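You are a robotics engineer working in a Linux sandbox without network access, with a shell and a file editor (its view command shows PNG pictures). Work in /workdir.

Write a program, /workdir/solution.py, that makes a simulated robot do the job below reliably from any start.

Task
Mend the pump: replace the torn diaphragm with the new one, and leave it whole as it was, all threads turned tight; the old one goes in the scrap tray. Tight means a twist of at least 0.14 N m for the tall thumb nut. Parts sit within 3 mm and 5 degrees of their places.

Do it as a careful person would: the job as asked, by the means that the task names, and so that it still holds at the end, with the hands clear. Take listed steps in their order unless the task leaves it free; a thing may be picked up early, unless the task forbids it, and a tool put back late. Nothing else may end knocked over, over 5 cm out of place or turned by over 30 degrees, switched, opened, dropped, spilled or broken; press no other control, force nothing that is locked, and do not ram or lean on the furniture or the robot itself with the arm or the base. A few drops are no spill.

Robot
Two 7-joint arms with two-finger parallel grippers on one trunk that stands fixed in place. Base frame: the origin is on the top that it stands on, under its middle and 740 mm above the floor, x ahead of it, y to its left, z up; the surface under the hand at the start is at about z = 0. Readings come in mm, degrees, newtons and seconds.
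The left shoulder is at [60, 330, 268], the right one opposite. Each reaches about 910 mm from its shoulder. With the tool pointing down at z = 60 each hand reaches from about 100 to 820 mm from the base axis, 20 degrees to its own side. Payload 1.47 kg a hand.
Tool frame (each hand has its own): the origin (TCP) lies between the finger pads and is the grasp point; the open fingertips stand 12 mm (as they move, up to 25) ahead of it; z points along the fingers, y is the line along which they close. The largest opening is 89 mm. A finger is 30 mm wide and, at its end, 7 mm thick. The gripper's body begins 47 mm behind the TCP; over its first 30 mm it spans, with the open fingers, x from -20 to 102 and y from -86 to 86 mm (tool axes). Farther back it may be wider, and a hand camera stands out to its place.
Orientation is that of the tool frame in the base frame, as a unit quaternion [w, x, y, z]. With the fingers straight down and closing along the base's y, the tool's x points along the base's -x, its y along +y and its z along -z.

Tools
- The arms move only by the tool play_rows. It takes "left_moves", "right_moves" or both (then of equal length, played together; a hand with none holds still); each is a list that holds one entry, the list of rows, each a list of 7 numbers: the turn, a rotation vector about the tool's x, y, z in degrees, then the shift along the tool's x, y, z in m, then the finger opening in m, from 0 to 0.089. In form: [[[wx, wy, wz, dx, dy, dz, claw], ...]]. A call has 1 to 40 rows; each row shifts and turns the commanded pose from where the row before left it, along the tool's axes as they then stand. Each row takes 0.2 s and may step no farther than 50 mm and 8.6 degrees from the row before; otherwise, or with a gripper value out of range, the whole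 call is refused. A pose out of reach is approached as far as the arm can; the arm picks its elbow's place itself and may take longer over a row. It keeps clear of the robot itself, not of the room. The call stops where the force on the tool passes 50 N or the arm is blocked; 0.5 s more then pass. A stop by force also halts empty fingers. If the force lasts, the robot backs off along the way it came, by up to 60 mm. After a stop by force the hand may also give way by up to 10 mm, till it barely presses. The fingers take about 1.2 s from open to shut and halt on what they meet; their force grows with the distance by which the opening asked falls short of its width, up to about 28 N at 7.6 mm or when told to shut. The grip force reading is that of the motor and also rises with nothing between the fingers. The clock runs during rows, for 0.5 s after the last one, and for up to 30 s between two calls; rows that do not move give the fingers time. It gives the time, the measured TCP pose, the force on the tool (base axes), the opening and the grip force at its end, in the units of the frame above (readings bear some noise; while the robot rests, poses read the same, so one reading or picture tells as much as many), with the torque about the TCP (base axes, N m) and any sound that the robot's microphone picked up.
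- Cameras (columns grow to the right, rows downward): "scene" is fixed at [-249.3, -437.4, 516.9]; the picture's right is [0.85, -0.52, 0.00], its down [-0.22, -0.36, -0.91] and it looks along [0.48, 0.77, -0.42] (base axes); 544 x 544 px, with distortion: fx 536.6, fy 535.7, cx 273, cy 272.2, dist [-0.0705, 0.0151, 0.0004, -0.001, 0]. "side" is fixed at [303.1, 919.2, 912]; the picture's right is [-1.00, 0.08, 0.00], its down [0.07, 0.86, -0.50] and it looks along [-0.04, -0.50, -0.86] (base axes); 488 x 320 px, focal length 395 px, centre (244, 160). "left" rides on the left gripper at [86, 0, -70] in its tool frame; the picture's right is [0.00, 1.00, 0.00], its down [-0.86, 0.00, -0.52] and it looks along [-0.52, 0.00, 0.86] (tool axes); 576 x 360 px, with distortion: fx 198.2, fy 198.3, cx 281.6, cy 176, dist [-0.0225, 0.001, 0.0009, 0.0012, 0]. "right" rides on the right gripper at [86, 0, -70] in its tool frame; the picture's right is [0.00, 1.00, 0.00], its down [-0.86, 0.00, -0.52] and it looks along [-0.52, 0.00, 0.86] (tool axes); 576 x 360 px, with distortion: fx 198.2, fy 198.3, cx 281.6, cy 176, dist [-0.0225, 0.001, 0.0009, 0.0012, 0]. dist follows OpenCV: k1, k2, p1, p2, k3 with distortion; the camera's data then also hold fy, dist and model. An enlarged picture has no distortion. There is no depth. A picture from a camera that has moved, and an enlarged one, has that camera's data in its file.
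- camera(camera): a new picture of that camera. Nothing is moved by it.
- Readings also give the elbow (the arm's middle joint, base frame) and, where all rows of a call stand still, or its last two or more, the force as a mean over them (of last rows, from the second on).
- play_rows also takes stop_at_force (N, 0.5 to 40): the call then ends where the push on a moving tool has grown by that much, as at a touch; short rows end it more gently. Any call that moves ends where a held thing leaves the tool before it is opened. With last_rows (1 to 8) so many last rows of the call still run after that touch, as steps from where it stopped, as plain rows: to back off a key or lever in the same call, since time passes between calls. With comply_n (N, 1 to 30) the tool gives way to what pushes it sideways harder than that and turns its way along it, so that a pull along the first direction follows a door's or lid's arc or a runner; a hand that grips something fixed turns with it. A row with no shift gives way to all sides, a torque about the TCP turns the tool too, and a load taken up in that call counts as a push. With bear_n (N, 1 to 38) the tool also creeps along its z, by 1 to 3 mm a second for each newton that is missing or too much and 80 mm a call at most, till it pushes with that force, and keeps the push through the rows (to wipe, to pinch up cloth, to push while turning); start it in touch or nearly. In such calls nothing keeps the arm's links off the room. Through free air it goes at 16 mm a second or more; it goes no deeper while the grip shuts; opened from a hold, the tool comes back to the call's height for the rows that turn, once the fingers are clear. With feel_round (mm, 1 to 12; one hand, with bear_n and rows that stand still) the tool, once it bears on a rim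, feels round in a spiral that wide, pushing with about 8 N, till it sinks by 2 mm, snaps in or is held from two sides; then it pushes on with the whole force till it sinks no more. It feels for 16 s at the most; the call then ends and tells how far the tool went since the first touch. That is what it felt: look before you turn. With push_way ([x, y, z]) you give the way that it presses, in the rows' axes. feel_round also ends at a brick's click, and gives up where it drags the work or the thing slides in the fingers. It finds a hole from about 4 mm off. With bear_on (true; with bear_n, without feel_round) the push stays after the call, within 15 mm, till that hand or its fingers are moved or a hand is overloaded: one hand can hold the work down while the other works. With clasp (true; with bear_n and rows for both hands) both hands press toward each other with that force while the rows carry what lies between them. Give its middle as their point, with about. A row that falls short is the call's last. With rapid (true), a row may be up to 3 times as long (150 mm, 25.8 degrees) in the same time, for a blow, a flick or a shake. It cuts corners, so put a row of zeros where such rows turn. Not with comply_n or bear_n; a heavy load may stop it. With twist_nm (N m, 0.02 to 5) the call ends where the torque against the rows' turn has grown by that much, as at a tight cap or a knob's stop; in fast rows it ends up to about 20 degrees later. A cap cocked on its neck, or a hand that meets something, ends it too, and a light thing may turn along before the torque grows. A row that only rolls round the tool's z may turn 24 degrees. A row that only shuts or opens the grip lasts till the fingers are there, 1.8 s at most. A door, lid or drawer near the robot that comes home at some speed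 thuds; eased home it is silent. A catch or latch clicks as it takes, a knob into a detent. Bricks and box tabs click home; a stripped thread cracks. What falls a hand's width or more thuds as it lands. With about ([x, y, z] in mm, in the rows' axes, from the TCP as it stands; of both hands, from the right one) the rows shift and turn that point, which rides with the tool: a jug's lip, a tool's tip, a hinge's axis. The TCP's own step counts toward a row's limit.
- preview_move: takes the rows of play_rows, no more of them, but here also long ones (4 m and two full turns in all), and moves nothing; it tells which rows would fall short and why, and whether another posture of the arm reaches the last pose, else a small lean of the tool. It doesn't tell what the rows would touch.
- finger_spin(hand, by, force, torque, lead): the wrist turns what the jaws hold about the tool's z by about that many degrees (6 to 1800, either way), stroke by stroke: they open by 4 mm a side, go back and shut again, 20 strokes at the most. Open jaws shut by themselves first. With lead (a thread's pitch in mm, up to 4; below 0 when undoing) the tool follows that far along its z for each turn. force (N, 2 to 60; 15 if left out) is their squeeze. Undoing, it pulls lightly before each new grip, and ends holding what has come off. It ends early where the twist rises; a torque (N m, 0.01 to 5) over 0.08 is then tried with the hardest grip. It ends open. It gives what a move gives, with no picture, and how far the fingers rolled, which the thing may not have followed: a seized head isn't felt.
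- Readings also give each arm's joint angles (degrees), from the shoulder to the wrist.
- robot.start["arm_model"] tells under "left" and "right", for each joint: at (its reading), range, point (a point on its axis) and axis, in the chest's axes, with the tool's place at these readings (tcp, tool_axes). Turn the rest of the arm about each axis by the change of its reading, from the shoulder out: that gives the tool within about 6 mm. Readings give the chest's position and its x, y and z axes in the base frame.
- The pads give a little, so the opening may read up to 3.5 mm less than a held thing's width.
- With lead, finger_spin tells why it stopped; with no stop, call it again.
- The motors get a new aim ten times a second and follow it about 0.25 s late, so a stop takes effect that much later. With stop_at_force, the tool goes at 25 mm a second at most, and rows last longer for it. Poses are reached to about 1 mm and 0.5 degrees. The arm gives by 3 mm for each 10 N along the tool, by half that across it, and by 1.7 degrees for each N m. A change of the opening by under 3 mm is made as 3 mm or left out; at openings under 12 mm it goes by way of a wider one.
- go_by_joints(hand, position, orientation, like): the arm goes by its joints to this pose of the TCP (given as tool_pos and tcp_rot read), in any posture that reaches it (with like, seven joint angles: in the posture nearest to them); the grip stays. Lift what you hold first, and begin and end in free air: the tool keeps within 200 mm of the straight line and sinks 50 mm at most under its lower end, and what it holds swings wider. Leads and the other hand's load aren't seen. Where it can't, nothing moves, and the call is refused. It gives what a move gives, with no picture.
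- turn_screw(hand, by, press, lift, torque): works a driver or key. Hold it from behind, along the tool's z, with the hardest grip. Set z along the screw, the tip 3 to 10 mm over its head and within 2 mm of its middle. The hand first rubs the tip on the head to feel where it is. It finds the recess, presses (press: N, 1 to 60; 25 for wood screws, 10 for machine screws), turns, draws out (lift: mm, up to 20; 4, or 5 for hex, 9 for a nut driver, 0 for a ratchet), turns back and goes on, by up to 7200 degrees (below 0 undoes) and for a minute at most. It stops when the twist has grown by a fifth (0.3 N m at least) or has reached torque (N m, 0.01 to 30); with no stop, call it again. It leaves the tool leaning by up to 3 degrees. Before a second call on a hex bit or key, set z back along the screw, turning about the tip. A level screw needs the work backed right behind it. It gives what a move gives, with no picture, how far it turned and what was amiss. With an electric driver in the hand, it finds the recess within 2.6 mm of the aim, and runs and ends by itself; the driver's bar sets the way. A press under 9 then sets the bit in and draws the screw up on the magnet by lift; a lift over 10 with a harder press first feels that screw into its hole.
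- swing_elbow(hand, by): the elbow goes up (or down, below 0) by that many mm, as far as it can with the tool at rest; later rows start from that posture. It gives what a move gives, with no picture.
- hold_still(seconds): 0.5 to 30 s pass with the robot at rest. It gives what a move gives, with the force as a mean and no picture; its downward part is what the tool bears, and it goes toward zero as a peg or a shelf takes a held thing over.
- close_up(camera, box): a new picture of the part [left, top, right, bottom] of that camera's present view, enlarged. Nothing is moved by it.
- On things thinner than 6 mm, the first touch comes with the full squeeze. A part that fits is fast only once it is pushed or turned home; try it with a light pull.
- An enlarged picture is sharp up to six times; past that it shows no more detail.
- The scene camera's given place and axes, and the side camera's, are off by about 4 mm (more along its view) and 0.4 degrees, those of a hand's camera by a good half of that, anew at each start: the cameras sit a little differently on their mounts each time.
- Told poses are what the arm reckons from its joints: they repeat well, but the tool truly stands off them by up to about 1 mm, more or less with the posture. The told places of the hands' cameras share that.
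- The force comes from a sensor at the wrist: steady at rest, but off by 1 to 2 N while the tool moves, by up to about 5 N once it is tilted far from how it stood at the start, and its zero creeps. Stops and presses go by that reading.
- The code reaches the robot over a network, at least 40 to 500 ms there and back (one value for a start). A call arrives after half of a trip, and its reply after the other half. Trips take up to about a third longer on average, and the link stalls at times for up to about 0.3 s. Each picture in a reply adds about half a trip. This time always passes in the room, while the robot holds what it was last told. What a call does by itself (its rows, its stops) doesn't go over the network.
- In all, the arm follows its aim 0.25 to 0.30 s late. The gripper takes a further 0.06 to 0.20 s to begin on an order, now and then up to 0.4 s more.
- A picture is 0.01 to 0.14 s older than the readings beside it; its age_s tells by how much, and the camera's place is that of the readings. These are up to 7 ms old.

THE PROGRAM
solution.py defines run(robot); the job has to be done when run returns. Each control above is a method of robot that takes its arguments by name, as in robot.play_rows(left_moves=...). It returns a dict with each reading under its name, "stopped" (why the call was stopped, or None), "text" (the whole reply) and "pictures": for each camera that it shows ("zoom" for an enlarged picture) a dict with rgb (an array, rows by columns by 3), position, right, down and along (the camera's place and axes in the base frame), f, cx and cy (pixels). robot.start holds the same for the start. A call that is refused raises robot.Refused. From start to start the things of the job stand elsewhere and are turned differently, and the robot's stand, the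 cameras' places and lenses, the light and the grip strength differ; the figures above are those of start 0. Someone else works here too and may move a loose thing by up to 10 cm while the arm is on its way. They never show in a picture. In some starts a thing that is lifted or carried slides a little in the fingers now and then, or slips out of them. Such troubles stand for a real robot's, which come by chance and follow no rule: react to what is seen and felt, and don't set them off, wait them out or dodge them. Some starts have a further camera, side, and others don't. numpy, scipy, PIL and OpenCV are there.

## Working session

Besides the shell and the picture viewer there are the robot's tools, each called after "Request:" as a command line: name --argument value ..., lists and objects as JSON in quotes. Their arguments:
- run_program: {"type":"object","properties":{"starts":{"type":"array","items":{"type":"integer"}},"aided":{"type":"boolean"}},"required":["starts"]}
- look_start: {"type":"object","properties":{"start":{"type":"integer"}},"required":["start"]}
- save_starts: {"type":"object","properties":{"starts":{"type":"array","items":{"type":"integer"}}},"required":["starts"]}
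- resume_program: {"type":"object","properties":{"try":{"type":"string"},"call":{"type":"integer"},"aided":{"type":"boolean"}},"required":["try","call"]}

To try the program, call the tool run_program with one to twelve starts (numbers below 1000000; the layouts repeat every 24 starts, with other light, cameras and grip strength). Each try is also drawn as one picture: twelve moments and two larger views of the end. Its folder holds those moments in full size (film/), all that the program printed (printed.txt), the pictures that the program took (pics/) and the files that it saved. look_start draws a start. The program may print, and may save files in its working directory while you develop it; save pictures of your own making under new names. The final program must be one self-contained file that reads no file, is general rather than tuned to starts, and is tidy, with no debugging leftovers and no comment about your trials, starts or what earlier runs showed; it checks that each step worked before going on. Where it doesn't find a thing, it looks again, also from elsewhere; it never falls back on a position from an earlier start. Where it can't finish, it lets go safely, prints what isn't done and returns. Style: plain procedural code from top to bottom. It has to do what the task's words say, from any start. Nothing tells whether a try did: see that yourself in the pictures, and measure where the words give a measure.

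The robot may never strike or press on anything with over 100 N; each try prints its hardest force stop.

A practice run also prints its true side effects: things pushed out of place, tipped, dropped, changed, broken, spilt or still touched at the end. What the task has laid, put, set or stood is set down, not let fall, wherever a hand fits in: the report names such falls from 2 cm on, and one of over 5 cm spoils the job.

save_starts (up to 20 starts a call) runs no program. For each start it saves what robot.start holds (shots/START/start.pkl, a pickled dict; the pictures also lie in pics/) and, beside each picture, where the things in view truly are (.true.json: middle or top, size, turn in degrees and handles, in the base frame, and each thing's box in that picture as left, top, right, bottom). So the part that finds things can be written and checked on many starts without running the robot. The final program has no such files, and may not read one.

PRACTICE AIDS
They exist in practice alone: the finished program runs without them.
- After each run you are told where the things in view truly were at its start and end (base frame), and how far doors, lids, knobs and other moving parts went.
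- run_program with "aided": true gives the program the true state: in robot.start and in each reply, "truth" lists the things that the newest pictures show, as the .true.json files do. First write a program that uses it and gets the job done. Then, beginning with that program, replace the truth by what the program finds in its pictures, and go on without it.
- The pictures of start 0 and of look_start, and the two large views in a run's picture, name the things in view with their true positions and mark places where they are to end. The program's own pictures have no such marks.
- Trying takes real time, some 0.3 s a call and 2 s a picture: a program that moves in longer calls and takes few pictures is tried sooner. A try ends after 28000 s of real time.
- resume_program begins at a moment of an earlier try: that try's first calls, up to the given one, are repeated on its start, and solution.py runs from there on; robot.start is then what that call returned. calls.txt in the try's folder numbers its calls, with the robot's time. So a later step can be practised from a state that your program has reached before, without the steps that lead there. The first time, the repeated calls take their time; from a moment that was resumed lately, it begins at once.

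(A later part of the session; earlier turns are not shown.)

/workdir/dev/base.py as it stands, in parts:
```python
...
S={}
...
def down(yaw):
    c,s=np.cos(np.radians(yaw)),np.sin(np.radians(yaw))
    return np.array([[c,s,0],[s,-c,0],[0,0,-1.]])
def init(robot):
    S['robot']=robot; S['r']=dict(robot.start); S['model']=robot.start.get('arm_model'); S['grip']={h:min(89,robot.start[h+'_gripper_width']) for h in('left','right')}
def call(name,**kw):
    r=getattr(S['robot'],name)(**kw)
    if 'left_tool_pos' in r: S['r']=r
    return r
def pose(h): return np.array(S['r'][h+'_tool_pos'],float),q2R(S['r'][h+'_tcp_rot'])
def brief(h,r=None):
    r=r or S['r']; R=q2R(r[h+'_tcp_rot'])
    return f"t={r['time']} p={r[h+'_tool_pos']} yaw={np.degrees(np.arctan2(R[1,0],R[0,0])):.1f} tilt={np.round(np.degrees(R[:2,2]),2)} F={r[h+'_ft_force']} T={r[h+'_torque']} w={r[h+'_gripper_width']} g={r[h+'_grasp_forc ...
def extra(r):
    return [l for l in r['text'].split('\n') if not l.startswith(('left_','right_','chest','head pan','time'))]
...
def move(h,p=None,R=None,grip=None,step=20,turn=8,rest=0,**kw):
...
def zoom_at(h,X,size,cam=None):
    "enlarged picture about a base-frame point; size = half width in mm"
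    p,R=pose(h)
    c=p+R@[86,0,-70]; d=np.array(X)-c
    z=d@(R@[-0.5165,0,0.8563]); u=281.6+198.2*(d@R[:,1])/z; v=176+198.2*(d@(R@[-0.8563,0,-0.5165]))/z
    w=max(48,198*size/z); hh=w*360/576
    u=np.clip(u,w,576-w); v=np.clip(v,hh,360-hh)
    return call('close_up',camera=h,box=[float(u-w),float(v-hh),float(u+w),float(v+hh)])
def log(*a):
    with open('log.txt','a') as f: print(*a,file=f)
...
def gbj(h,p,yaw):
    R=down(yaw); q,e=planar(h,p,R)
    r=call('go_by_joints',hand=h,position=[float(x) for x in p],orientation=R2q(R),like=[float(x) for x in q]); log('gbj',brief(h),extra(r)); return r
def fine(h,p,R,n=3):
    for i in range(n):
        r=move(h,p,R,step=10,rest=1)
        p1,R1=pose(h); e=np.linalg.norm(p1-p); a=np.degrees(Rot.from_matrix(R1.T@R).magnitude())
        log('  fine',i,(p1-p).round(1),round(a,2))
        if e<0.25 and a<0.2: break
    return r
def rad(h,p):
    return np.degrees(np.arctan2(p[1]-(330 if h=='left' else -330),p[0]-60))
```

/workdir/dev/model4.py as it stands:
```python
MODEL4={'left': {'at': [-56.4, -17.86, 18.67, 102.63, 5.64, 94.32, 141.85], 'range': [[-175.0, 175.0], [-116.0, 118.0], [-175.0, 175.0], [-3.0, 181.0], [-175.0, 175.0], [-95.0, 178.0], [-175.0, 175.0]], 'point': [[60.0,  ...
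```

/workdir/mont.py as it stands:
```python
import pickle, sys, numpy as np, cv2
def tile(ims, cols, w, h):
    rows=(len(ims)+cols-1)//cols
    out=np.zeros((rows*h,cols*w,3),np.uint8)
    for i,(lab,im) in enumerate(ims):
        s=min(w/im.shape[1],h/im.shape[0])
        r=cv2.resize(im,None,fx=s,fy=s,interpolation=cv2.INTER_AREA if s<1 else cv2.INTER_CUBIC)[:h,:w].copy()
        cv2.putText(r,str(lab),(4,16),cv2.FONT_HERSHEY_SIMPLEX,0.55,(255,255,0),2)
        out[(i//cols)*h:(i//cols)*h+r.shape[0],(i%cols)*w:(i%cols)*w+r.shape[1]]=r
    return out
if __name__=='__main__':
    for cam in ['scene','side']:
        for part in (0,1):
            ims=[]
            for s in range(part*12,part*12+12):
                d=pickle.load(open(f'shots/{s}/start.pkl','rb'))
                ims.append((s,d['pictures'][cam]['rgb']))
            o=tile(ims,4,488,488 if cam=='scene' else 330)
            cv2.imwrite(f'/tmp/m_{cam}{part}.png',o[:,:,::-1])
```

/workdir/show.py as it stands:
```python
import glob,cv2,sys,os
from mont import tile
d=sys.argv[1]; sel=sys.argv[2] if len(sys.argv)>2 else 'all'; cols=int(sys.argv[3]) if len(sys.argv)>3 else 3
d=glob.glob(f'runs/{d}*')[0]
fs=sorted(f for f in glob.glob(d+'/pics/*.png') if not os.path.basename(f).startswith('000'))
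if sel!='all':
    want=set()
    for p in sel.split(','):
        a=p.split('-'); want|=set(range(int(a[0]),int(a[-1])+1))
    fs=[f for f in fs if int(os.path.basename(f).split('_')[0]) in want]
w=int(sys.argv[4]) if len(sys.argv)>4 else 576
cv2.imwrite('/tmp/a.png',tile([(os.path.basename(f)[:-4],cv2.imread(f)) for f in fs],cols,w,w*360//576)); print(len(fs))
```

```bash
cd /workdir; ls runs; sed 's/left joints allow a turn about the tool.s z of//' runs/008*/log.txt | sed 's/ q=\[[^]]*\]//' | grep -v -E '^(gbj|  fine)' | cut -c1-260 | uniq | head -60; python3 show.py 008 all 4 480
```

```text
003_start23
004_start4
005_start4
006_start20
006_start21
006_start22
006_start23
006_start3
006_start8
007_start4
008_start4
[('new diaphragm', [-132.0, 125.0, 25.0], [56.0, 56.0, 14.0], -141.0, 0, [18.0, 33.0]), ('valve plate', [318.0, 300.0, 119.0], [96.0, 96.0, 27.0], -84.0, 0, [105.0, 132.0])]
plate t=416.8 p=[318.3, 299.9, 146.9] yaw=-84.0 tilt=[-0.39 -0.26] F=[0.8, 0.2, 0.3] T=[-0.03, 0.12, 0.04] w=24.5 g=0.1 stop=None [": [150.0, -290.0]"]
plate t=419.0 p=[318.2, 299.9, 146.9] yaw=-84.0 tilt=[-0.32 -0.18] F=[0.5, 0.8, 0.0] T=[-0.09, 0.03, 0.05] w=16.1 g=27.6 stop=None [": [150.0, -290.0]"]
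 up t=421.3 p=[318.3, 299.6, 150.9] yaw=-84.0 tilt=[-0.39 -0.26] F=[0.7, 0.0, -2.8] T=[-0.01, 0.1, 0.04] w=16.1 g=27.9 stop=None []
[('new diaphragm', [-132.0, 125.0, 25.0], [56.0, 56.0, 14.0], -141.0, 0, [18.0, 33.0]), ('valve plate', [318.0, 300.0, 123.0], [96.0, 96.0, 27.0], -84.0, 0, [109.0, 136.0])]
 up t=423.3 p=[318.7, 300.5, 167.8] yaw=-84.0 tilt=[-0.31 -0.34] F=[0.9, -0.4, -2.7] T=[-0.02, 0.11, 0.04] w=16.1 g=27.7 stop=None []
[('new diaphragm', [-132.0, 125.0, 25.0], [56.0, 56.0, 14.0], -141.0, 0, [18.0, 33.0]), ('valve plate', [318.0, 301.0, 139.0], [96.0, 96.0, 27.0], -84.0, 0, [126.0, 153.0])]
 up t=425.3 p=[317.9, 299.5, 187.4] yaw=-84.0 tilt=[-0.39 -0.26] F=[0.4, 0.2, -3.0] T=[-0.04, 0.06, 0.03] w=16.1 g=28.4 stop=None []
[('new diaphragm', [-132.0, 125.0, 25.0], [56.0, 56.0, 14.0], -141.0, 0, [18.0, 33.0]), ('valve plate', [318.0, 300.0, 159.0], [96.0, 96.0, 27.0], -84.0, 0, [145.0, 172.0])]
 up t=427.3 p=[317.5, 300.0, 207.0] yaw=-84.0 tilt=[0.08 0.09] F=[0.7, 0.3, -3.0] T=[-0.05, 0.1, 0.03] w=16.1 g=27.4 stop=None []
[('new diaphragm', [-132.0, 125.0, 25.0], [56.0, 56.0, 14.0], -141.0, 0, [18.0, 33.0]), ('valve plate', [318.0, 300.0, 179.0], [96.0, 96.0, 27.0], -84.0, 1, [164.0, 193.0])]
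put t=437.4 p=[85.2, 114.9, 41.8] yaw=-83.4 tilt=[-0.24 -0.09] F=[0.5, 0.2, -2.9] T=[-0.03, 0.06, 0.04] w=16.1 g=27.9 stop=stopped in row 7 (left hand): the force on the tool changed by as much as was asked; the commanded pose now lies on the row's line, as fa
open t=438.8 p=[85.2, 114.8, 41.9] yaw=-83.4 tilt=[-0.24 -0.09] F=[0.4, 0.5, 0.1] T=[-0.07, 0.06, 0.04] w=25.5 g=0.1 stop=None [": [220.0, -130.0]"]
[('new diaphragm', [-132.0, 125.0, 25.0], [56.0, 56.0, 14.0], -141.0, 0, [18.0, 33.0]), ('valve plate', [85.0, 115.0, 14.0], [96.0, 96.0, 27.0], -83.0, 0, [0.0, 27.0])]
[('new diaphragm', [-132.0, 125.0, 25.0], [56.0, 56.0, 14.0], -141.0, 0, [18.0, 33.0]), ('valve plate', [85.0, 115.0, 14.0], [96.0, 96.0, 27.0], -83.0, 0, [0.0, 27.0]), ('torn diaphragm', [318.0, 300.0, 107.0], [56.0, 56.0, 14.0], -84.0, 0, [100.0, 115.0])]
dia t=457.8 p=[317.8, 300.0, 130.9] yaw=6.2 tilt=[0.22 0.24] F=[0.7, 0.1, 0.3] T=[-0.03, 0.1, 0.04] w=28.0 g=0.1 stop=None [": [240.0, -200.0]"]
dia t=460.0 p=[318.1, 300.2, 131.2] yaw=6.2 tilt=[0.22 0.24] F=[0.8, 0.2, 0.3] T=[-0.05, 0.12, 0.03] w=15.0 g=27.7 stop=None [": [240.0, -200.0]"]
 up t=462.4 p=[317.8, 300.3, 136.2] yaw=6.2 tilt=[0.22 0.24] F=[0.7, 0.4, -0.4] T=[-0.07, 0.1, 0.04] w=15.0 g=28.2 stop=None []
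[('new diaphragm', [-132.0, 125.0, 25.0], [56.0, 56.0, 14.0], -141.0, 0, [18.0, 33.0]), ('valve plate', [85.0, 115.0, 14.0], [96.0, 96.0, 27.0], -83.0, 0, [0.0, 27.0]), ('torn diaphragm', [318.0, 300.0, 112.0], [56.0, 56.0, 14.0], -84.0, 0, [105.0, 120.0])]
 up t=464.4 p=[318.4, 300.9, 151.3] yaw=6.2 tilt=[0.22 0.24] F=[0.8, 0.3, -0.3] T=[-0.05, 0.12, 0.04] w=15.0 g=28.5 stop=None []
[('new diaphragm', [-132.0, 125.0, 25.0], [56.0, 56.0, 14.0], -141.0, 0, [18.0, 33.0]), ('valve plate', [85.0, 115.0, 14.0], [96.0, 96.0, 27.0], -83.0, 0, [0.0, 27.0]), ('torn diaphragm', [318.0, 301.0, 127.0], [56.0, 56.0, 14.0], -84.0, 0, [120.0, 135.0])]
 up t=466.4 p=[317.5, 299.8, 171.1] yaw=6.2 tilt=[0.22 0.24] F=[0.7, 0.2, -0.8] T=[-0.04, 0.1, 0.04] w=15.0 g=28.5 stop=None []
[('new diaphragm', [-132.0, 125.0, 25.0], [56.0, 56.0, 14.0], -141.0, 0, [18.0, 33.0]), ('valve plate', [85.0, 115.0, 14.0], [96.0, 96.0, 27.0], -83.0, 0, [0.0, 27.0]), ('torn diaphragm', [318.0, 300.0, 147.0], [56.0, 56.0, 14.0], -84.0, 0, [140.0, 155.0])]
 up t=468.7 p=[318.5, 299.8, 191.2] yaw=6.2 tilt=[0.22 0.24] F=[0.7, 0.3, -0.3] T=[-0.05, 0.1, 0.04] w=15.0 g=28.0 stop=None []
[('new diaphragm', [-132.0, 125.0, 25.0], [56.0, 56.0, 14.0], -141.0, 0, [18.0, 33.0]), ('valve plate', [85.0, 115.0, 14.0], [96.0, 96.0, 27.0], -83.0, 0, [0.0, 27.0]), ('torn diaphragm', [319.0, 300.0, 167.0], [56.0, 56.0, 14.0], -84.0, 0, [160.0, 175.0])]
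put t=479.3 p=[434.7, 587.3, 35.1] yaw=34.6 tilt=[0.18 0.18] F=[0.6, -0.6, 0.6] T=[-0.01, 0.1, 0.05] w=15.0 g=28.2 stop=stopped in row 7 (left hand): the force on the tool changed by as much as was asked; the commanded pose now lies on the row's line, as far a
open t=481.0 p=[434.0, 586.9, 34.9] yaw=34.7 tilt=[0.18 0.18] F=[0.7, 0.1, 0.1] T=[-0.02, 0.09, 0.04] w=27.6 g=0.1 stop=None [": [220.0, -220.0]"]
[('new diaphragm', [-132.0, 125.0, 25.0], [56.0, 56.0, 14.0], -141.0, 0, [18.0, 33.0]), ('valve plate', [85.0, 115.0, 14.0], [96.0, 96.0, 27.0], -83.0, 0, [0.0, 27.0]), ('torn diaphragm', [435.0, 588.0, 11.0], [56.0, 56.0, 14.0], -55.0, 0, [4.0, 19.0])]
new t=515.8 p=[-132.4, 125.3, 47.2] yaw=-169.9 tilt=[-0.47  0.07] F=[0.5, -0.1, 0.9] T=[0.0, 0.07, 0.04] w=32.5 g=0.1 stop=stopped in row 14 (left hand): the force on the tool changed by as much as was asked; the commanded pose now lies on the row's line, as f
new t=517.8 p=[-132.4, 125.5, 47.7] yaw=-169.8 tilt=[-0.58  0.06] F=[0.7, 1.4, 2.8] T=[0.1, 0.08, 0.03] w=14.7 g=28.1 stop=None [": [160.0, -250.0]"]
seat t=535.1 p=[318.1, 299.8, 130.0] yaw=6.1 tilt=[ 0.13 -0.22] F=[0.3, 0.3, 0.5] T=[-0.02, 0.13, 0.05] w=14.7 g=27.7 stop=stopped in row 22 (left hand): the force on the tool changed by as much as was asked; the commanded pose now lies on the row's line, as f
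[('new diaphragm', [318.0, 302.0, 107.0], [56.0, 56.0, 14.0], 37.0, 0, [100.0, 115.0]), ('valve plate', [85.0, 115.0, 14.0], [96.0, 96.0, 27.0], -83.0, 0, [0.0, 27.0])]
[('new diaphragm', [318.0, 301.0, 107.0], [56.0, 56.0, 14.0], 37.0, 0, [100.0, 115.0]), ('valve plate', [85.0, 115.0, 14.0], [96.0, 96.0, 27.0], -83.0, 0, [0.0, 27.0])]
[('new diaphragm', [319.0, 301.0, 107.0], [56.0, 56.0, 14.0], 37.0, 0, [100.0, 115.0]), ('valve plate', [85.0, 115.0, 14.0], [96.0, 96.0, 27.0], -83.0, 0, [0.0, 27.0])]
25
```

View /tmp/a.png

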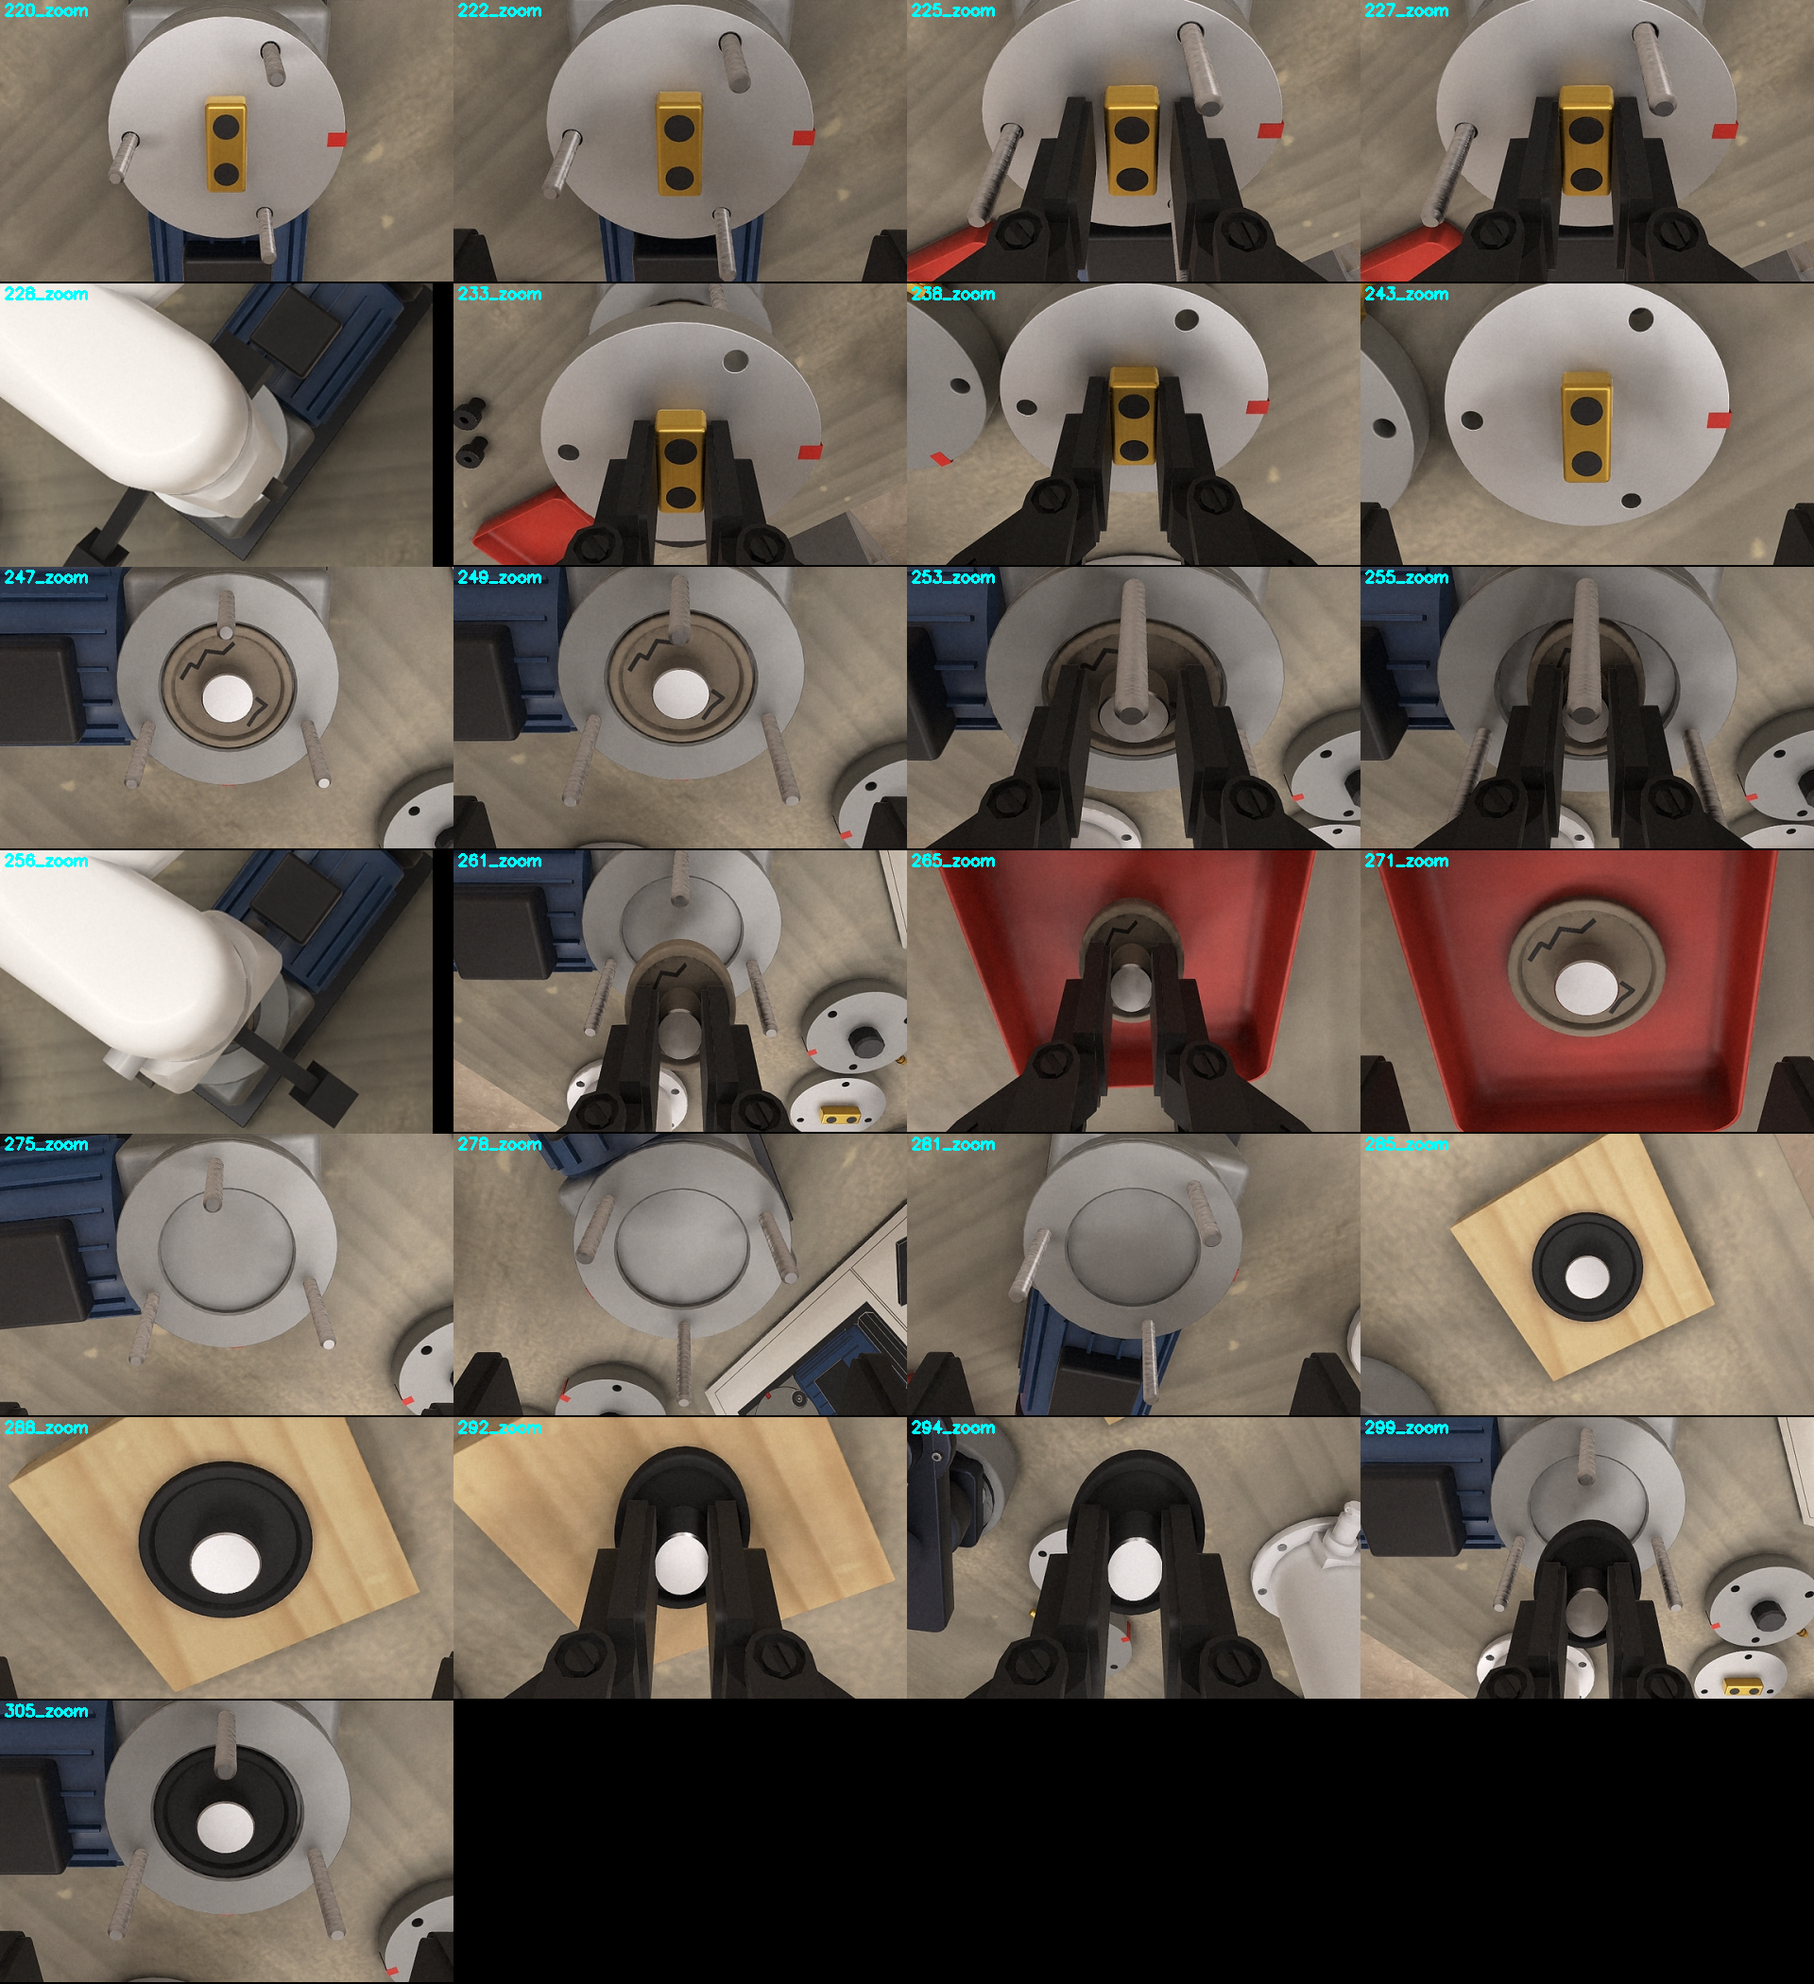

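```bash
cd /workdir; tail -2 runs/008*/calls.txt; cat > dev/e5.py <<'E'
def tl(r,key): log('    ',[(t.get('centre'),t['yaw'],t.get('tilt')) for t in r['truth'] if key in t['name']])
def b(h): return brief(h).split(' q=')[0]+' '+str(S['r']['stopped'])[:60]
def take(h,P,yaw,z,op):
    gbj(h,[P[0],P[1],270],yaw); R=down(yaw); move(h,grip=op)
    move(h,[P[0],P[1],z+30],R,step=30); fine(h,np.array([P[0],P[1],z]),R,2)
    move(h,grip=0); log('take',b(h)); move(h,[P[0],P[1],270],R,step=30)
def trial(h,C,yaw,z0,z1,offs,key):
    for dx,dy,da in offs:
        R=down(yaw+da); P=np.array([C[0]+dx,C[1]+dy,z0]); fine(h,P,R,2)
        p,_=pose(h)
        r=call('play_rows',left_moves=[[[0,0,0,0,0,0.002,0]]*int((z0-z1)/2)],stop_at_force=4); log('try',dx,dy,da,(p-P).round(1),b(h)); tl(r,key)
        if (dx,dy,da)==offs[-1]: break
        p,R=pose(h); move(h,[p[0],p[1],z0],R,step=5)
def run(robot):
    init(robot); h='left'; S['model']=MODEL4
    C=np.array([318,300.]); py=-84
    move(h,[318,300,270],down(6))
    take(h,(85.2,114.8),-83.4,42,25); gbj(h,[318,300,240],py); zoom_at(h,[318,300,170],110)
    trial(h,C,py,201,189,[(2.5,0,0),(2,0,0),(1.5,0,0),(-1.5,0,0),(0,2,0),(0,-1.5,0),(0,0,3),(0,0,-2),(0,0,0)],'plate')
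    r=move(h,[318,300,140],down(py),step=3,stop_at_force=6); log('plate down',b(h)); tl(r,'plate')
    move(h,grip=25); move(h,[318,300,270],down(py)); r=zoom_at(h,[318,300,120],90); tl(r,'plate')
    take(h,(190,129.4),-57.2,49,40); gbj(h,[318,300,250],5.7); zoom_at(h,[318,300,170],110)
    trial(h,C,5.7,208,196,[(2,0,0),(-1.5,0,0),(0,1.5,0),(0,0,3),(0,0,0)],'head')
    r=move(h,[318,300,160],down(5.7),step=3,stop_at_force=6); log('head down',b(h)); tl(r,'head')
    move(h,grip=40); move(h,[318,300,270],down(5.7)); r=zoom_at(h,[318,300,140],90); tl(r,'head')
    nuts=[(357,304.1),(297.8,333.3),(306.3,262.8)]
    for i,(N,P) in enumerate(zip(nuts,[(490.3,420.1),(495.6,465),(540,455.6)])):
        take(h,P,10,40,34); a=rad(h,N)+100
        gbj(h,[N[0],N[1],230],a); fine(h,np.array([N[0],N[1],212.]),down(a),1); zoom_at(h,[N[0],N[1],165],40)
        trial(h,N,a,199,179,[[(3,0,0),(2,0,0),(1.5,0,0),(0,2,0),(0,-1.5,0),(0,0,0)],[(0,0,0)],[(1,0,0)]][i],'nut')
        zoom_at(h,[N[0],N[1],160],40)
        if i==2:
            for k in range(4):
                r=call('finger_spin',hand=h,by=1440,lead=1.0,torque=0.2); log('fs',b(h),extra(r)); tl(r,'nut')
                if r['stopped']: break
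            continue
        for k in range(14):
            rows=[[0,0,0,0,0,0,0.0]]+[[0,0,20,0,0,20/360/1000,0.0]]*10
            if k>=9: rows=[[0,0,0,0,0,0,0.0]]+[[0,0,5,0,0,5/360/1000,0.0]]*39
            y0=pose(h)[1]
            r=call('play_rows',left_moves=[rows],twist_nm=[0.1,0.2][i]); log('turn',k,b(h),extra(r)[:1] if r['stopped'] else ''); tl(r,'nut')
            if r['stopped']:
                for j in range(5):
                    r=call('play_rows',left_moves=[[[0,0,0.7,0,0,0,0]]*2+[[0]*7]*2]); log('  more',b(h)); tl(r,'nut')
                    if abs(r['left_torque'][2])>0.3: break
                break
            n=len(rows)-1
            r=call('play_rows',left_moves=[[[0,0,0,0,0,0,0.031]]+[[0,0,-20 if n==10 else -19.5,0,0,0,0.031]]*10])
        move(h,grip=32); p,R=pose(h); r=move(h,p+[0,0,50],R); tl(r,'nut')
    move(h,grip=32); p,R=pose(h); r=move(h,p+[0,0,80],R); tl(r,'nut')
E
cat dev/base.py dev/model4.py dev/e5.py > solution.py
```

```text
260 540.6 s play_rows
261 540.9 s close_up
```

Request:
resume_program --try "runs/008_start4" --call 261 --aided true

```text
start 4: the program ran to its end; ended at 1186 s after 196 calls; force stops 1, the hardest at 50 N; side effects: none; picture: runs/009_start4/film.png
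truly, at the start (base frame, mm): vacuum pump middle [312.0, 360.0, 78.0], turned -84.0 degrees; new diaphragm middle [-132.0, 125.0, 25.0], turned -141.0 degrees; valve plate middle [318.0, 300.0, 119.0], turned -84.0 degrees; pump head middle [319.0, 293.0, 139.0], turned -84.0 degrees; tall thumb nut middle [357.0, 304.0, 154.0], turned -84.0 degrees; tall thumb nut middle [298.0, 333.0, 154.0], turned -84.0 degrees; tall thumb nut middle [306.0, 263.0, 154.0], turned -84.0 degrees; scrap top [434.0, 587.0, 4.0], turned -141.0 degrees; pump leaflet middle [501.0, 154.0, 133.0], turned -147.0 degrees; scrap tray middle [434.0, 587.0, 13.0], turned -141.0 degrees
truly, at the end (base frame, mm): vacuum pump middle [310.0, 357.0, 78.0], turned -82.0 degrees; new diaphragm middle [317.0, 302.0, 139.0], turned 38.0 degrees; valve plate middle [318.0, 298.0, 119.0], turned -82.0 degrees; pump head middle [320.0, 291.0, 155.0], turned -82.0 degrees; tall thumb nut middle [354.0, 306.0, 170.0], turned 68.0 degrees; tall thumb nut middle [461.0, 365.0, 10.0], turned -167.0 degrees; tall thumb nut middle [311.0, 264.0, 170.0], turned -14.0 degrees; scrap top [433.0, 588.0, 4.0], turned -141.0 degrees; pump leaflet middle [501.0, 154.0, 133.0], turned -147.0 degrees; scrap tray middle [433.0, 588.0, 13.0], turned -141.0 degrees
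```

```bash
cd /workdir; grep -v -E '^(gbj|  fine)' runs/009*/log.txt | sed -E 's/stopped in row ([0-9]+) \(left hand\)/STOP\1/; s/ tilt=\[[^]]*\]//; s/ w=.* g=[0-9.]*//' | cut -c1-200 | awk '/^    /{if(length($0)<60) printf "%s",$0; next} {printf "\n%s",$0}' | head -75
```

```text
take t=547.9 p=[85.2, 114.9, 42.1] yaw=-83.7 F=[0.4, 0.2, -0.1] T=[-0.04, 0.05, 0.04] None
try 2.5 0 0 [-0.1 -0.3  0.2] t=558.1 p=[320.2, 300.2, 189.0] yaw=-84.2 F=[0.6, 0.0, -0.1] T=[-0.01, 0.08, 0.05] None     [([319.0, 300.0, 119.0], -84.0, 0)]
try 2 0 0 [ 0.2 -0.1  0.6] t=564.0 p=[319.8, 299.9, 188.8] yaw=-83.7 F=[0.7, -0.1, 0.0] T=[-0.01, 0.1, 0.05] None     [([319.0, 300.0, 119.0], -84.0, 0)]
try 1.5 0 0 [0.  0.  0.6] t=569.8 p=[319.8, 300.0, 189.0] yaw=-84.2 F=[0.5, 0.1, 0.1] T=[-0.01, 0.07, 0.04] None     [([319.0, 300.0, 119.0], -84.0, 0)]
try -1.5 0 0 [ 0.2 -0.1  0.4] t=575.6 p=[316.4, 299.7, 189.7] yaw=-84.2 F=[0.5, 0.1, 0.0] T=[-0.01, 0.06, 0.04] None     [([319.0, 300.0, 119.0], -84.0, 0)]
try 0 2 0 [ 0.3 -0.4 -0.7] t=581.5 p=[318.5, 301.5, 189.0] yaw=-83.7 F=[0.5, 0.0, -0.1] T=[0.0, 0.07, 0.04] None     [([319.0, 300.0, 119.0], -84.0, 0)]
try 0 -1.5 0 [0.3 0.  0.6] t=587.4 p=[318.5, 298.6, 189.4] yaw=-84.2 F=[0.5, 0.0, -0.1] T=[-0.01, 0.06, 0.04] None     [([319.0, 300.0, 119.0], -84.0, 0)]
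try 0 0 3 [-0.3  0.7 -0.8] t=593.4 p=[317.8, 300.3, 188.6] yaw=-80.9 F=[0.1, 0.1, -0.1] T=[-0.04, 0.0, 0.03] None     [([319.0, 300.0, 119.0], -84.0, 0)]
try 0 0 -2 [ 0.1 -0.2  0. ] t=598.0 p=[318.5, 299.8, 189.1] yaw=-86.1 F=[0.4, 0.2, -0.1] T=[-0.04, 0.04, 0.04] None     [([319.0, 300.0, 119.0], -84.0, 0)]
try 0 0 0 [ 0.2 -0.3 -0.4] t=603.8 p=[318.1, 300.2, 188.6] yaw=-83.8 F=[0.3, -0.1, -0.2] T=[0.01, 0.02, 0.04] None     [([319.0, 300.0, 119.0], -84.0, 0)]
plate down t=606.4 p=[318.2, 299.7, 170.3] yaw=-84.0 F=[-0.4, -0.2, 1.9] T=[-0.04, 0.09, 0.02] STOP9: the force on the tool changed      [([319.0, 300.0, 119.0], -84.0, 0)]     [([319.0, 300.0, 119.0], -84.0, 0)]
take t=620.8 p=[190.5, 129.3, 48.5] yaw=-57.2 F=[0.6, -0.3, -0.3] T=[-0.07, 0.07, 0.07] None
try 2 0 0 [ 0.3  0.2 -0.2] t=630.8 p=[320.2, 300.2, 203.4] yaw=6.0 F=[0.0, 0.2, -2.8] T=[-0.02, 0.02, 0.04] STOP5: the force on the tool changed      [([322.0, 293.0, 173.0], -84.0, 0)]
try -1.5 0 0 [ 0.  -0.3 -0.7] t=636.2 p=[316.5, 300.4, 196.1] yaw=5.7 F=[2.7, 0.0, -2.6] T=[-0.06, -0.08, 0.05] None     [([318.0, 293.0, 165.0], -84.0, 1)]
try 0 1.5 0 [ 0.2  0.  -0.2] t=641.7 p=[318.2, 301.2, 203.8] yaw=5.7 F=[0.3, -0.1, -3.3] T=[0.0, 0.04, 0.04] STOP4: the force on the tool changed      [([319.0, 294.0, 173.0], -84.0, 0)]
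try 0 0 3 [-0.3  0.1  0.4] t=647.1 p=[318.2, 300.2, 203.2] yaw=8.5 F=[0.3, 0.1, -3.0] T=[-0.01, -0.05, 0.02] STOP6: the force on the tool changed      [([320.0, 293.0, 173.0], -81.0, 0)]
try 0 0 0 [-0.4  0.4 -0.2] t=652.5 p=[317.5, 300.3, 196.0] yaw=5.7 F=[-0.2, 0.1, -3.1] T=[-0.02, -0.05, 0.04] None     [([319.0, 293.0, 165.0], -84.0, 0)]
head down t=654.6 p=[317.4, 300.1, 184.8] yaw=5.7 F=[-0.6, 0.4, -2.5] T=[-0.03, 0.0, 0.05] STOP7: the force on the tool changed      [([319.0, 293.0, 154.0], -84.0, 0)]     [([319.0, 293.0, 155.0], -84.0, 0)]
take t=668.1 p=[490.6, 419.5, 40.0] yaw=9.8 F=[0.2, 0.3, -0.3] T=[-0.03, 0.02, 0.04] None
try 3 0 0 [-0.2 -0.2  0.3] t=679.7 p=[360.4, 303.8, 195.5] yaw=95.5 F=[-0.1, 0.2, 0.5] T=[-0.03, 0.02, 0.03] STOP5: the force on the tool changed 
try 2 0 0 [0.4 0.8 0.5] t=685.1 p=[359.8, 304.8, 195.0] yaw=94.9 F=[-0.1, 0.0, 0.4] T=[-0.04, 0.03, 0.05] STOP5: the force on the tool changed 
try 1.5 0 0 [ 0.3 -0.8  0.2] t=690.3 p=[359.0, 304.0, 194.8] yaw=95.0 F=[-0.3, -0.2, 0.4] T=[-0.01, 0.02, 0.04] STOP5: the force on the tool changed 
try 0 2 0 [0.2 0.  0.6] t=695.4 p=[358.0, 306.4, 194.8] yaw=94.9 F=[0.0, 0.1, 0.7] T=[-0.01, 0.0, 0.04] STOP5: the force on the tool changed 
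try 0 -1.5 0 [-0.2  0.2  0.3] t=700.7 p=[357.1, 302.3, 194.4] yaw=94.9 F=[-0.5, 0.6, 0.7] T=[-0.05, -0.01, 0.03] STOP5: the force on the tool changed 
try 0 0 0 [ 0.  -0.1 -0.1] t=705.9 p=[357.2, 304.1, 194.2] yaw=94.9 F=[-0.3, 0.3, 0.3] T=[-0.04, 0.02, 0.04] STOP5: the force on the tool changed 
turn 0 t=709.3 p=[357.0, 303.8, 194.0] yaw=-105.3 F=[-0.5, -0.4, 3.2] T=[-0.06, 0.07, 0.04] None 
turn 1 t=716.1 p=[357.0, 304.7, 192.3] yaw=-105.0 F=[0.6, 0.1, 1.1] T=[-0.03, 0.04, 0.04] None 
turn 2 t=722.9 p=[357.3, 304.7, 191.1] yaw=-105.1 F=[0.4, 0.2, 0.5] T=[-0.06, 0.03, 0.04] None 
turn 3 t=729.9 p=[357.2, 304.4, 190.7] yaw=-105.1 F=[0.1, 0.0, 0.4] T=[-0.05, 0.05, 0.04] None 
turn 4 t=736.9 p=[357.1, 304.4, 189.6] yaw=-105.0 F=[0.5, 0.0, 0.6] T=[-0.04, 0.02, 0.04] None 
turn 5 t=744.0 p=[357.1, 304.0, 188.3] yaw=-105.0 F=[0.3, 0.4, 0.6] T=[0.0, 0.02, 0.04] None 
turn 6 t=750.9 p=[356.6, 304.1, 187.6] yaw=-105.2 F=[-0.1, -0.1, 0.2] T=[-0.03, 0.0, 0.04] None 
turn 7 t=757.9 p=[356.8, 304.5, 186.4] yaw=-104.8 F=[0.3, 0.7, 0.7] T=[-0.03, 0.03, 0.05] None 
turn 8 t=764.8 p=[356.6, 304.1, 185.3] yaw=-105.0 F=[0.0, 0.0, 0.3] T=[-0.03, 0.03, 0.04] None 
turn 9 t=777.6 p=[356.8, 304.2, 185.9] yaw=-99.7 F=[0.3, -0.1, 0.2] T=[-0.01, 0.01, 0.04] None 
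turn 10 t=790.3 p=[356.7, 304.1, 185.8] yaw=-99.8 F=[0.2, 0.5, 0.1] T=[-0.05, 0.03, 0.05] None 
turn 11 t=803.0 p=[356.4, 304.1, 185.4] yaw=-99.9 F=[-0.1, 0.4, 0.4] T=[-0.05, 0.03, 0.05] None 
turn 12 t=815.7 p=[356.8, 304.5, 185.3] yaw=-99.8 F=[0.4, 0.2, -0.2] T=[-0.03, 0.03, 0.06] None 
turn 13 t=829.1 p=[356.6, 304.2, 185.1] yaw=-99.8 F=[0.2, 0.1, -0.3] T=[-0.03, 0.02, 0.04] None 
take t=846.5 p=[495.8, 464.4, 39.8] yaw=9.6 F=[0.2, 0.3, -0.3] T=[-0.06, 0.03, 0.05] None
try 0 0 0 [ 0.  -0.1  0.1] t=859.7 p=[298.0, 333.1, 181.0] yaw=100.5 F=[-0.1, 0.2, 0.8] T=[-0.06, 0.05, 0.06] STOP10: the force on the tool changed
turn 0 t=863.1 p=[298.0, 333.7, 180.7] yaw=-99.8 F=[-0.7, 1.4, 3.7] T=[-0.01, 0.0, 0.05] None 
turn 1 t=870.8 p=[298.1, 333.8, 180.3] yaw=-100.0 F=[0.8, 2.9, 4.8] T=[-0.03, 0.0, 0.07] None 
turn 2 t=880.2 p=[297.8, 333.8, 180.0] yaw=-99.7 F=[0.3, 2.1, 5.7] T=[0.01, 0.01, 0.07] None 
turn 3 t=888.6 p=[298.5, 333.8, 179.8] yaw=-99.3 F=[-0.5, 2.1, 8.4] T=[-0.08, 0.06, 0.09] None 
turn 4 t=897.6 p=[298.8, 334.1, 179.5] yaw=-98.9 F=[-0.9, 2.5, 8.7] T=[-0.06, 0.02, 0.1] None 
turn 5 t=905.1 p=[299.0, 334.0, 180.2] yaw=10.6 F=[-0.2, -0.9, 3.2] T=[-0.1, 0.06, 0.02] STOP6: the held thing left the tool;  ["left joints allow a turn about the tool's z of: [250.0, -200.0]"]
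  more t=906.7 p=[299.1, 334.2, 180.3] yaw=9.3 F=[-0.3, 0.1, 3.5] T=[-0.04, 0.05, 0.06] None
  more t=908.3 p=[299.3, 334.4, 180.3] yaw=8.0 F=[-0.4, 0.8, 3.5] T=[-0.09, 0.04, 0.08] None
  more t=910.0 p=[299.4, 334.5, 180.3] yaw=6.7 F=[-0.6, 1.0, 3.4] T=[-0.1, 0.04, 0.07] None
  more t=911.5 p=[299.2, 334.1, 180.4] yaw=5.0 F=[0.7, 2.0, 2.7] T=[-0.07, 0.04, 0.05] None
  more t=913.2 p=[299.2, 334.2, 180.3] yaw=3.6 F=[-0.3, 0.4, 3.3] T=[-0.07, 0.08, 0.06] None
take t=926.8 p=[539.8, 455.1, 40.0] yaw=10.2 F=[0.3, 0.5, 0.1] T=[-0.09, 0.03, 0.04] None
try 1 0 0 [0.2 0.  0.6] t=938.2 p=[308.0, 262.8, 196.1] yaw=85.1 F=[0.4, 0.5, 0.1] T=[-0.09, 0.11, 0.04] STOP4: the force on the tool changed 
fs t=1002.6 p=[308.1, 264.8, 197.2] yaw=133.8 F=[0.8, 0.4, 0.2] T=[-0.1, 0.07, 0.05] None ['stops so far: 1, the hardest at 50 N', 'fingers rolled: 1210.0', 'strokes: 7']
fs t=1063.0 p=[308.9, 265.2, 197.3] yaw=123.1 F=[0.4, 0.0, 0.4] T=[-0.05, 0.03, 0.04] None ['stops so far: 1, the hardest at 50 N', 'fingers rolled: 910.0', 'strokes: 6']
fs t=1124.0 p=[309.4, 264.8, 197.5] yaw=121.8 F=[0.4, -0.1, -0.1] T=[-0.01, 0.02, 0.04] None ['stops so far: 1, the hardest at 50 N', 'fingers rolled: 900.0', 'strokes: 6']
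fs t=1183.4 p=[311.5, 265.1, 197.6] yaw=121.0 F=[0.2, -0.1, 1.1] T=[-0.04, 0.01, 0.06] None ['stops so far: 1, the hardest at 50 N', 'fingers rolled: 900.0', 'strokes: 6']
```

```bash
cd /workdir; head -12 runs/009*/log.txt | cut -c1-330; ls runs/009*/pics/*.png | xargs -n1 basename | tr '\n' ' '; python3 show.py 009 all 4 440; sed -n '255,275p' runs/009*/calls.txt | tr '\n' ';'
```

```text
gbj t=539.4 p=[84.4, 114.6, 270.3] yaw=-83.4 tilt=[ 0.33 -0.14] F=[0.7, -0.1, -0.2] T=[0.01, 0.1, 0.04] w=88.9 g=0.1 q=[81.1, -54.9, 1.9, 151.5, 1.3, 83.2, -1.4] stop=None ['stops so far: 1, the hardest at 50 N']
  fine 0 [ 0.7 -0.5  0.1] 0.2
  fine 1 [-0.1  0.1  0.1] 0.16
take t=547.9 p=[85.2, 114.9, 42.1] yaw=-83.7 tilt=[-0.22 -0.42] F=[0.4, 0.2, -0.1] T=[-0.04, 0.05, 0.04] w=0.0 g=22.5 None
gbj t=552.7 p=[318.2, 300.3, 240.1] yaw=-84.2 tilt=[-0.08 -0.09] F=[0.7, 0.0, -0.1] T=[-0.01, 0.09, 0.05] w=0.0 g=22.5 q=[6.9, -43.9, -0.2, 151.3, -0.2, 72.8, -77.4] stop=None ['stops so far: 1, the hardest at 50 N']
  fine 0 [ 0.  -0.2  0.2] 0.34
  fine 1 [-0.1 -0.3  0.2] 0.2
try 2.5 0 0 [-0.1 -0.3  0.2] t=558.1 p=[320.2, 300.2, 189.0] yaw=-84.2 tilt=[-0.09  0.08] F=[0.6, 0.0, -0.1] T=[-0.01, 0.08, 0.05] w=0.0 g=22.5 None
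     [([319.0, 300.0, 119.0], -84.0, 0)]
  fine 0 [ 0.3  0.  -0.4] 0.38
  fine 1 [ 0.2 -0.1  0.6] 0.34
try 2 0 0 [ 0.2 -0.1  0.6] t=564.0 p=[319.8, 299.9, 188.8] yaw=-83.7 tilt=[-0.09  0.08] F=[0.7, -0.1, 0.0] T=[-0.01, 0.1, 0.05] w=0.0 g=22.5 None
306_zoom.png 316_zoom.png 356_zoom.png 366_zoom.png 390_zoom.png 400_zoom.png 425_zoom.png 469_zoom.png 473_zoom.png 502_zoom.png 506_zoom.png 11
255 526.3 s play_rows;256 526.6 s close_up;257 529.9 s play_rows;258 531.5 s play_rows;259 533.1 s play_rows;260 535.4 s play_rows;261 535.6 s close_up;262 536.9 s play_rows;263 539.4 s go_by_joints;264 541.5 s play_rows;265 543.7 s play_rows;266 545.3 s play_rows;267 546.5 s play_rows;268 547.9 s play_rows;269 550.2 s play_rows;270 552.7 s go_by_joints;271 553.0 s close_up;272 554.9 s play_rows;273 556.1 s play_rows;274 558.1 s play_rows;275 559.5 s play_rows;
```

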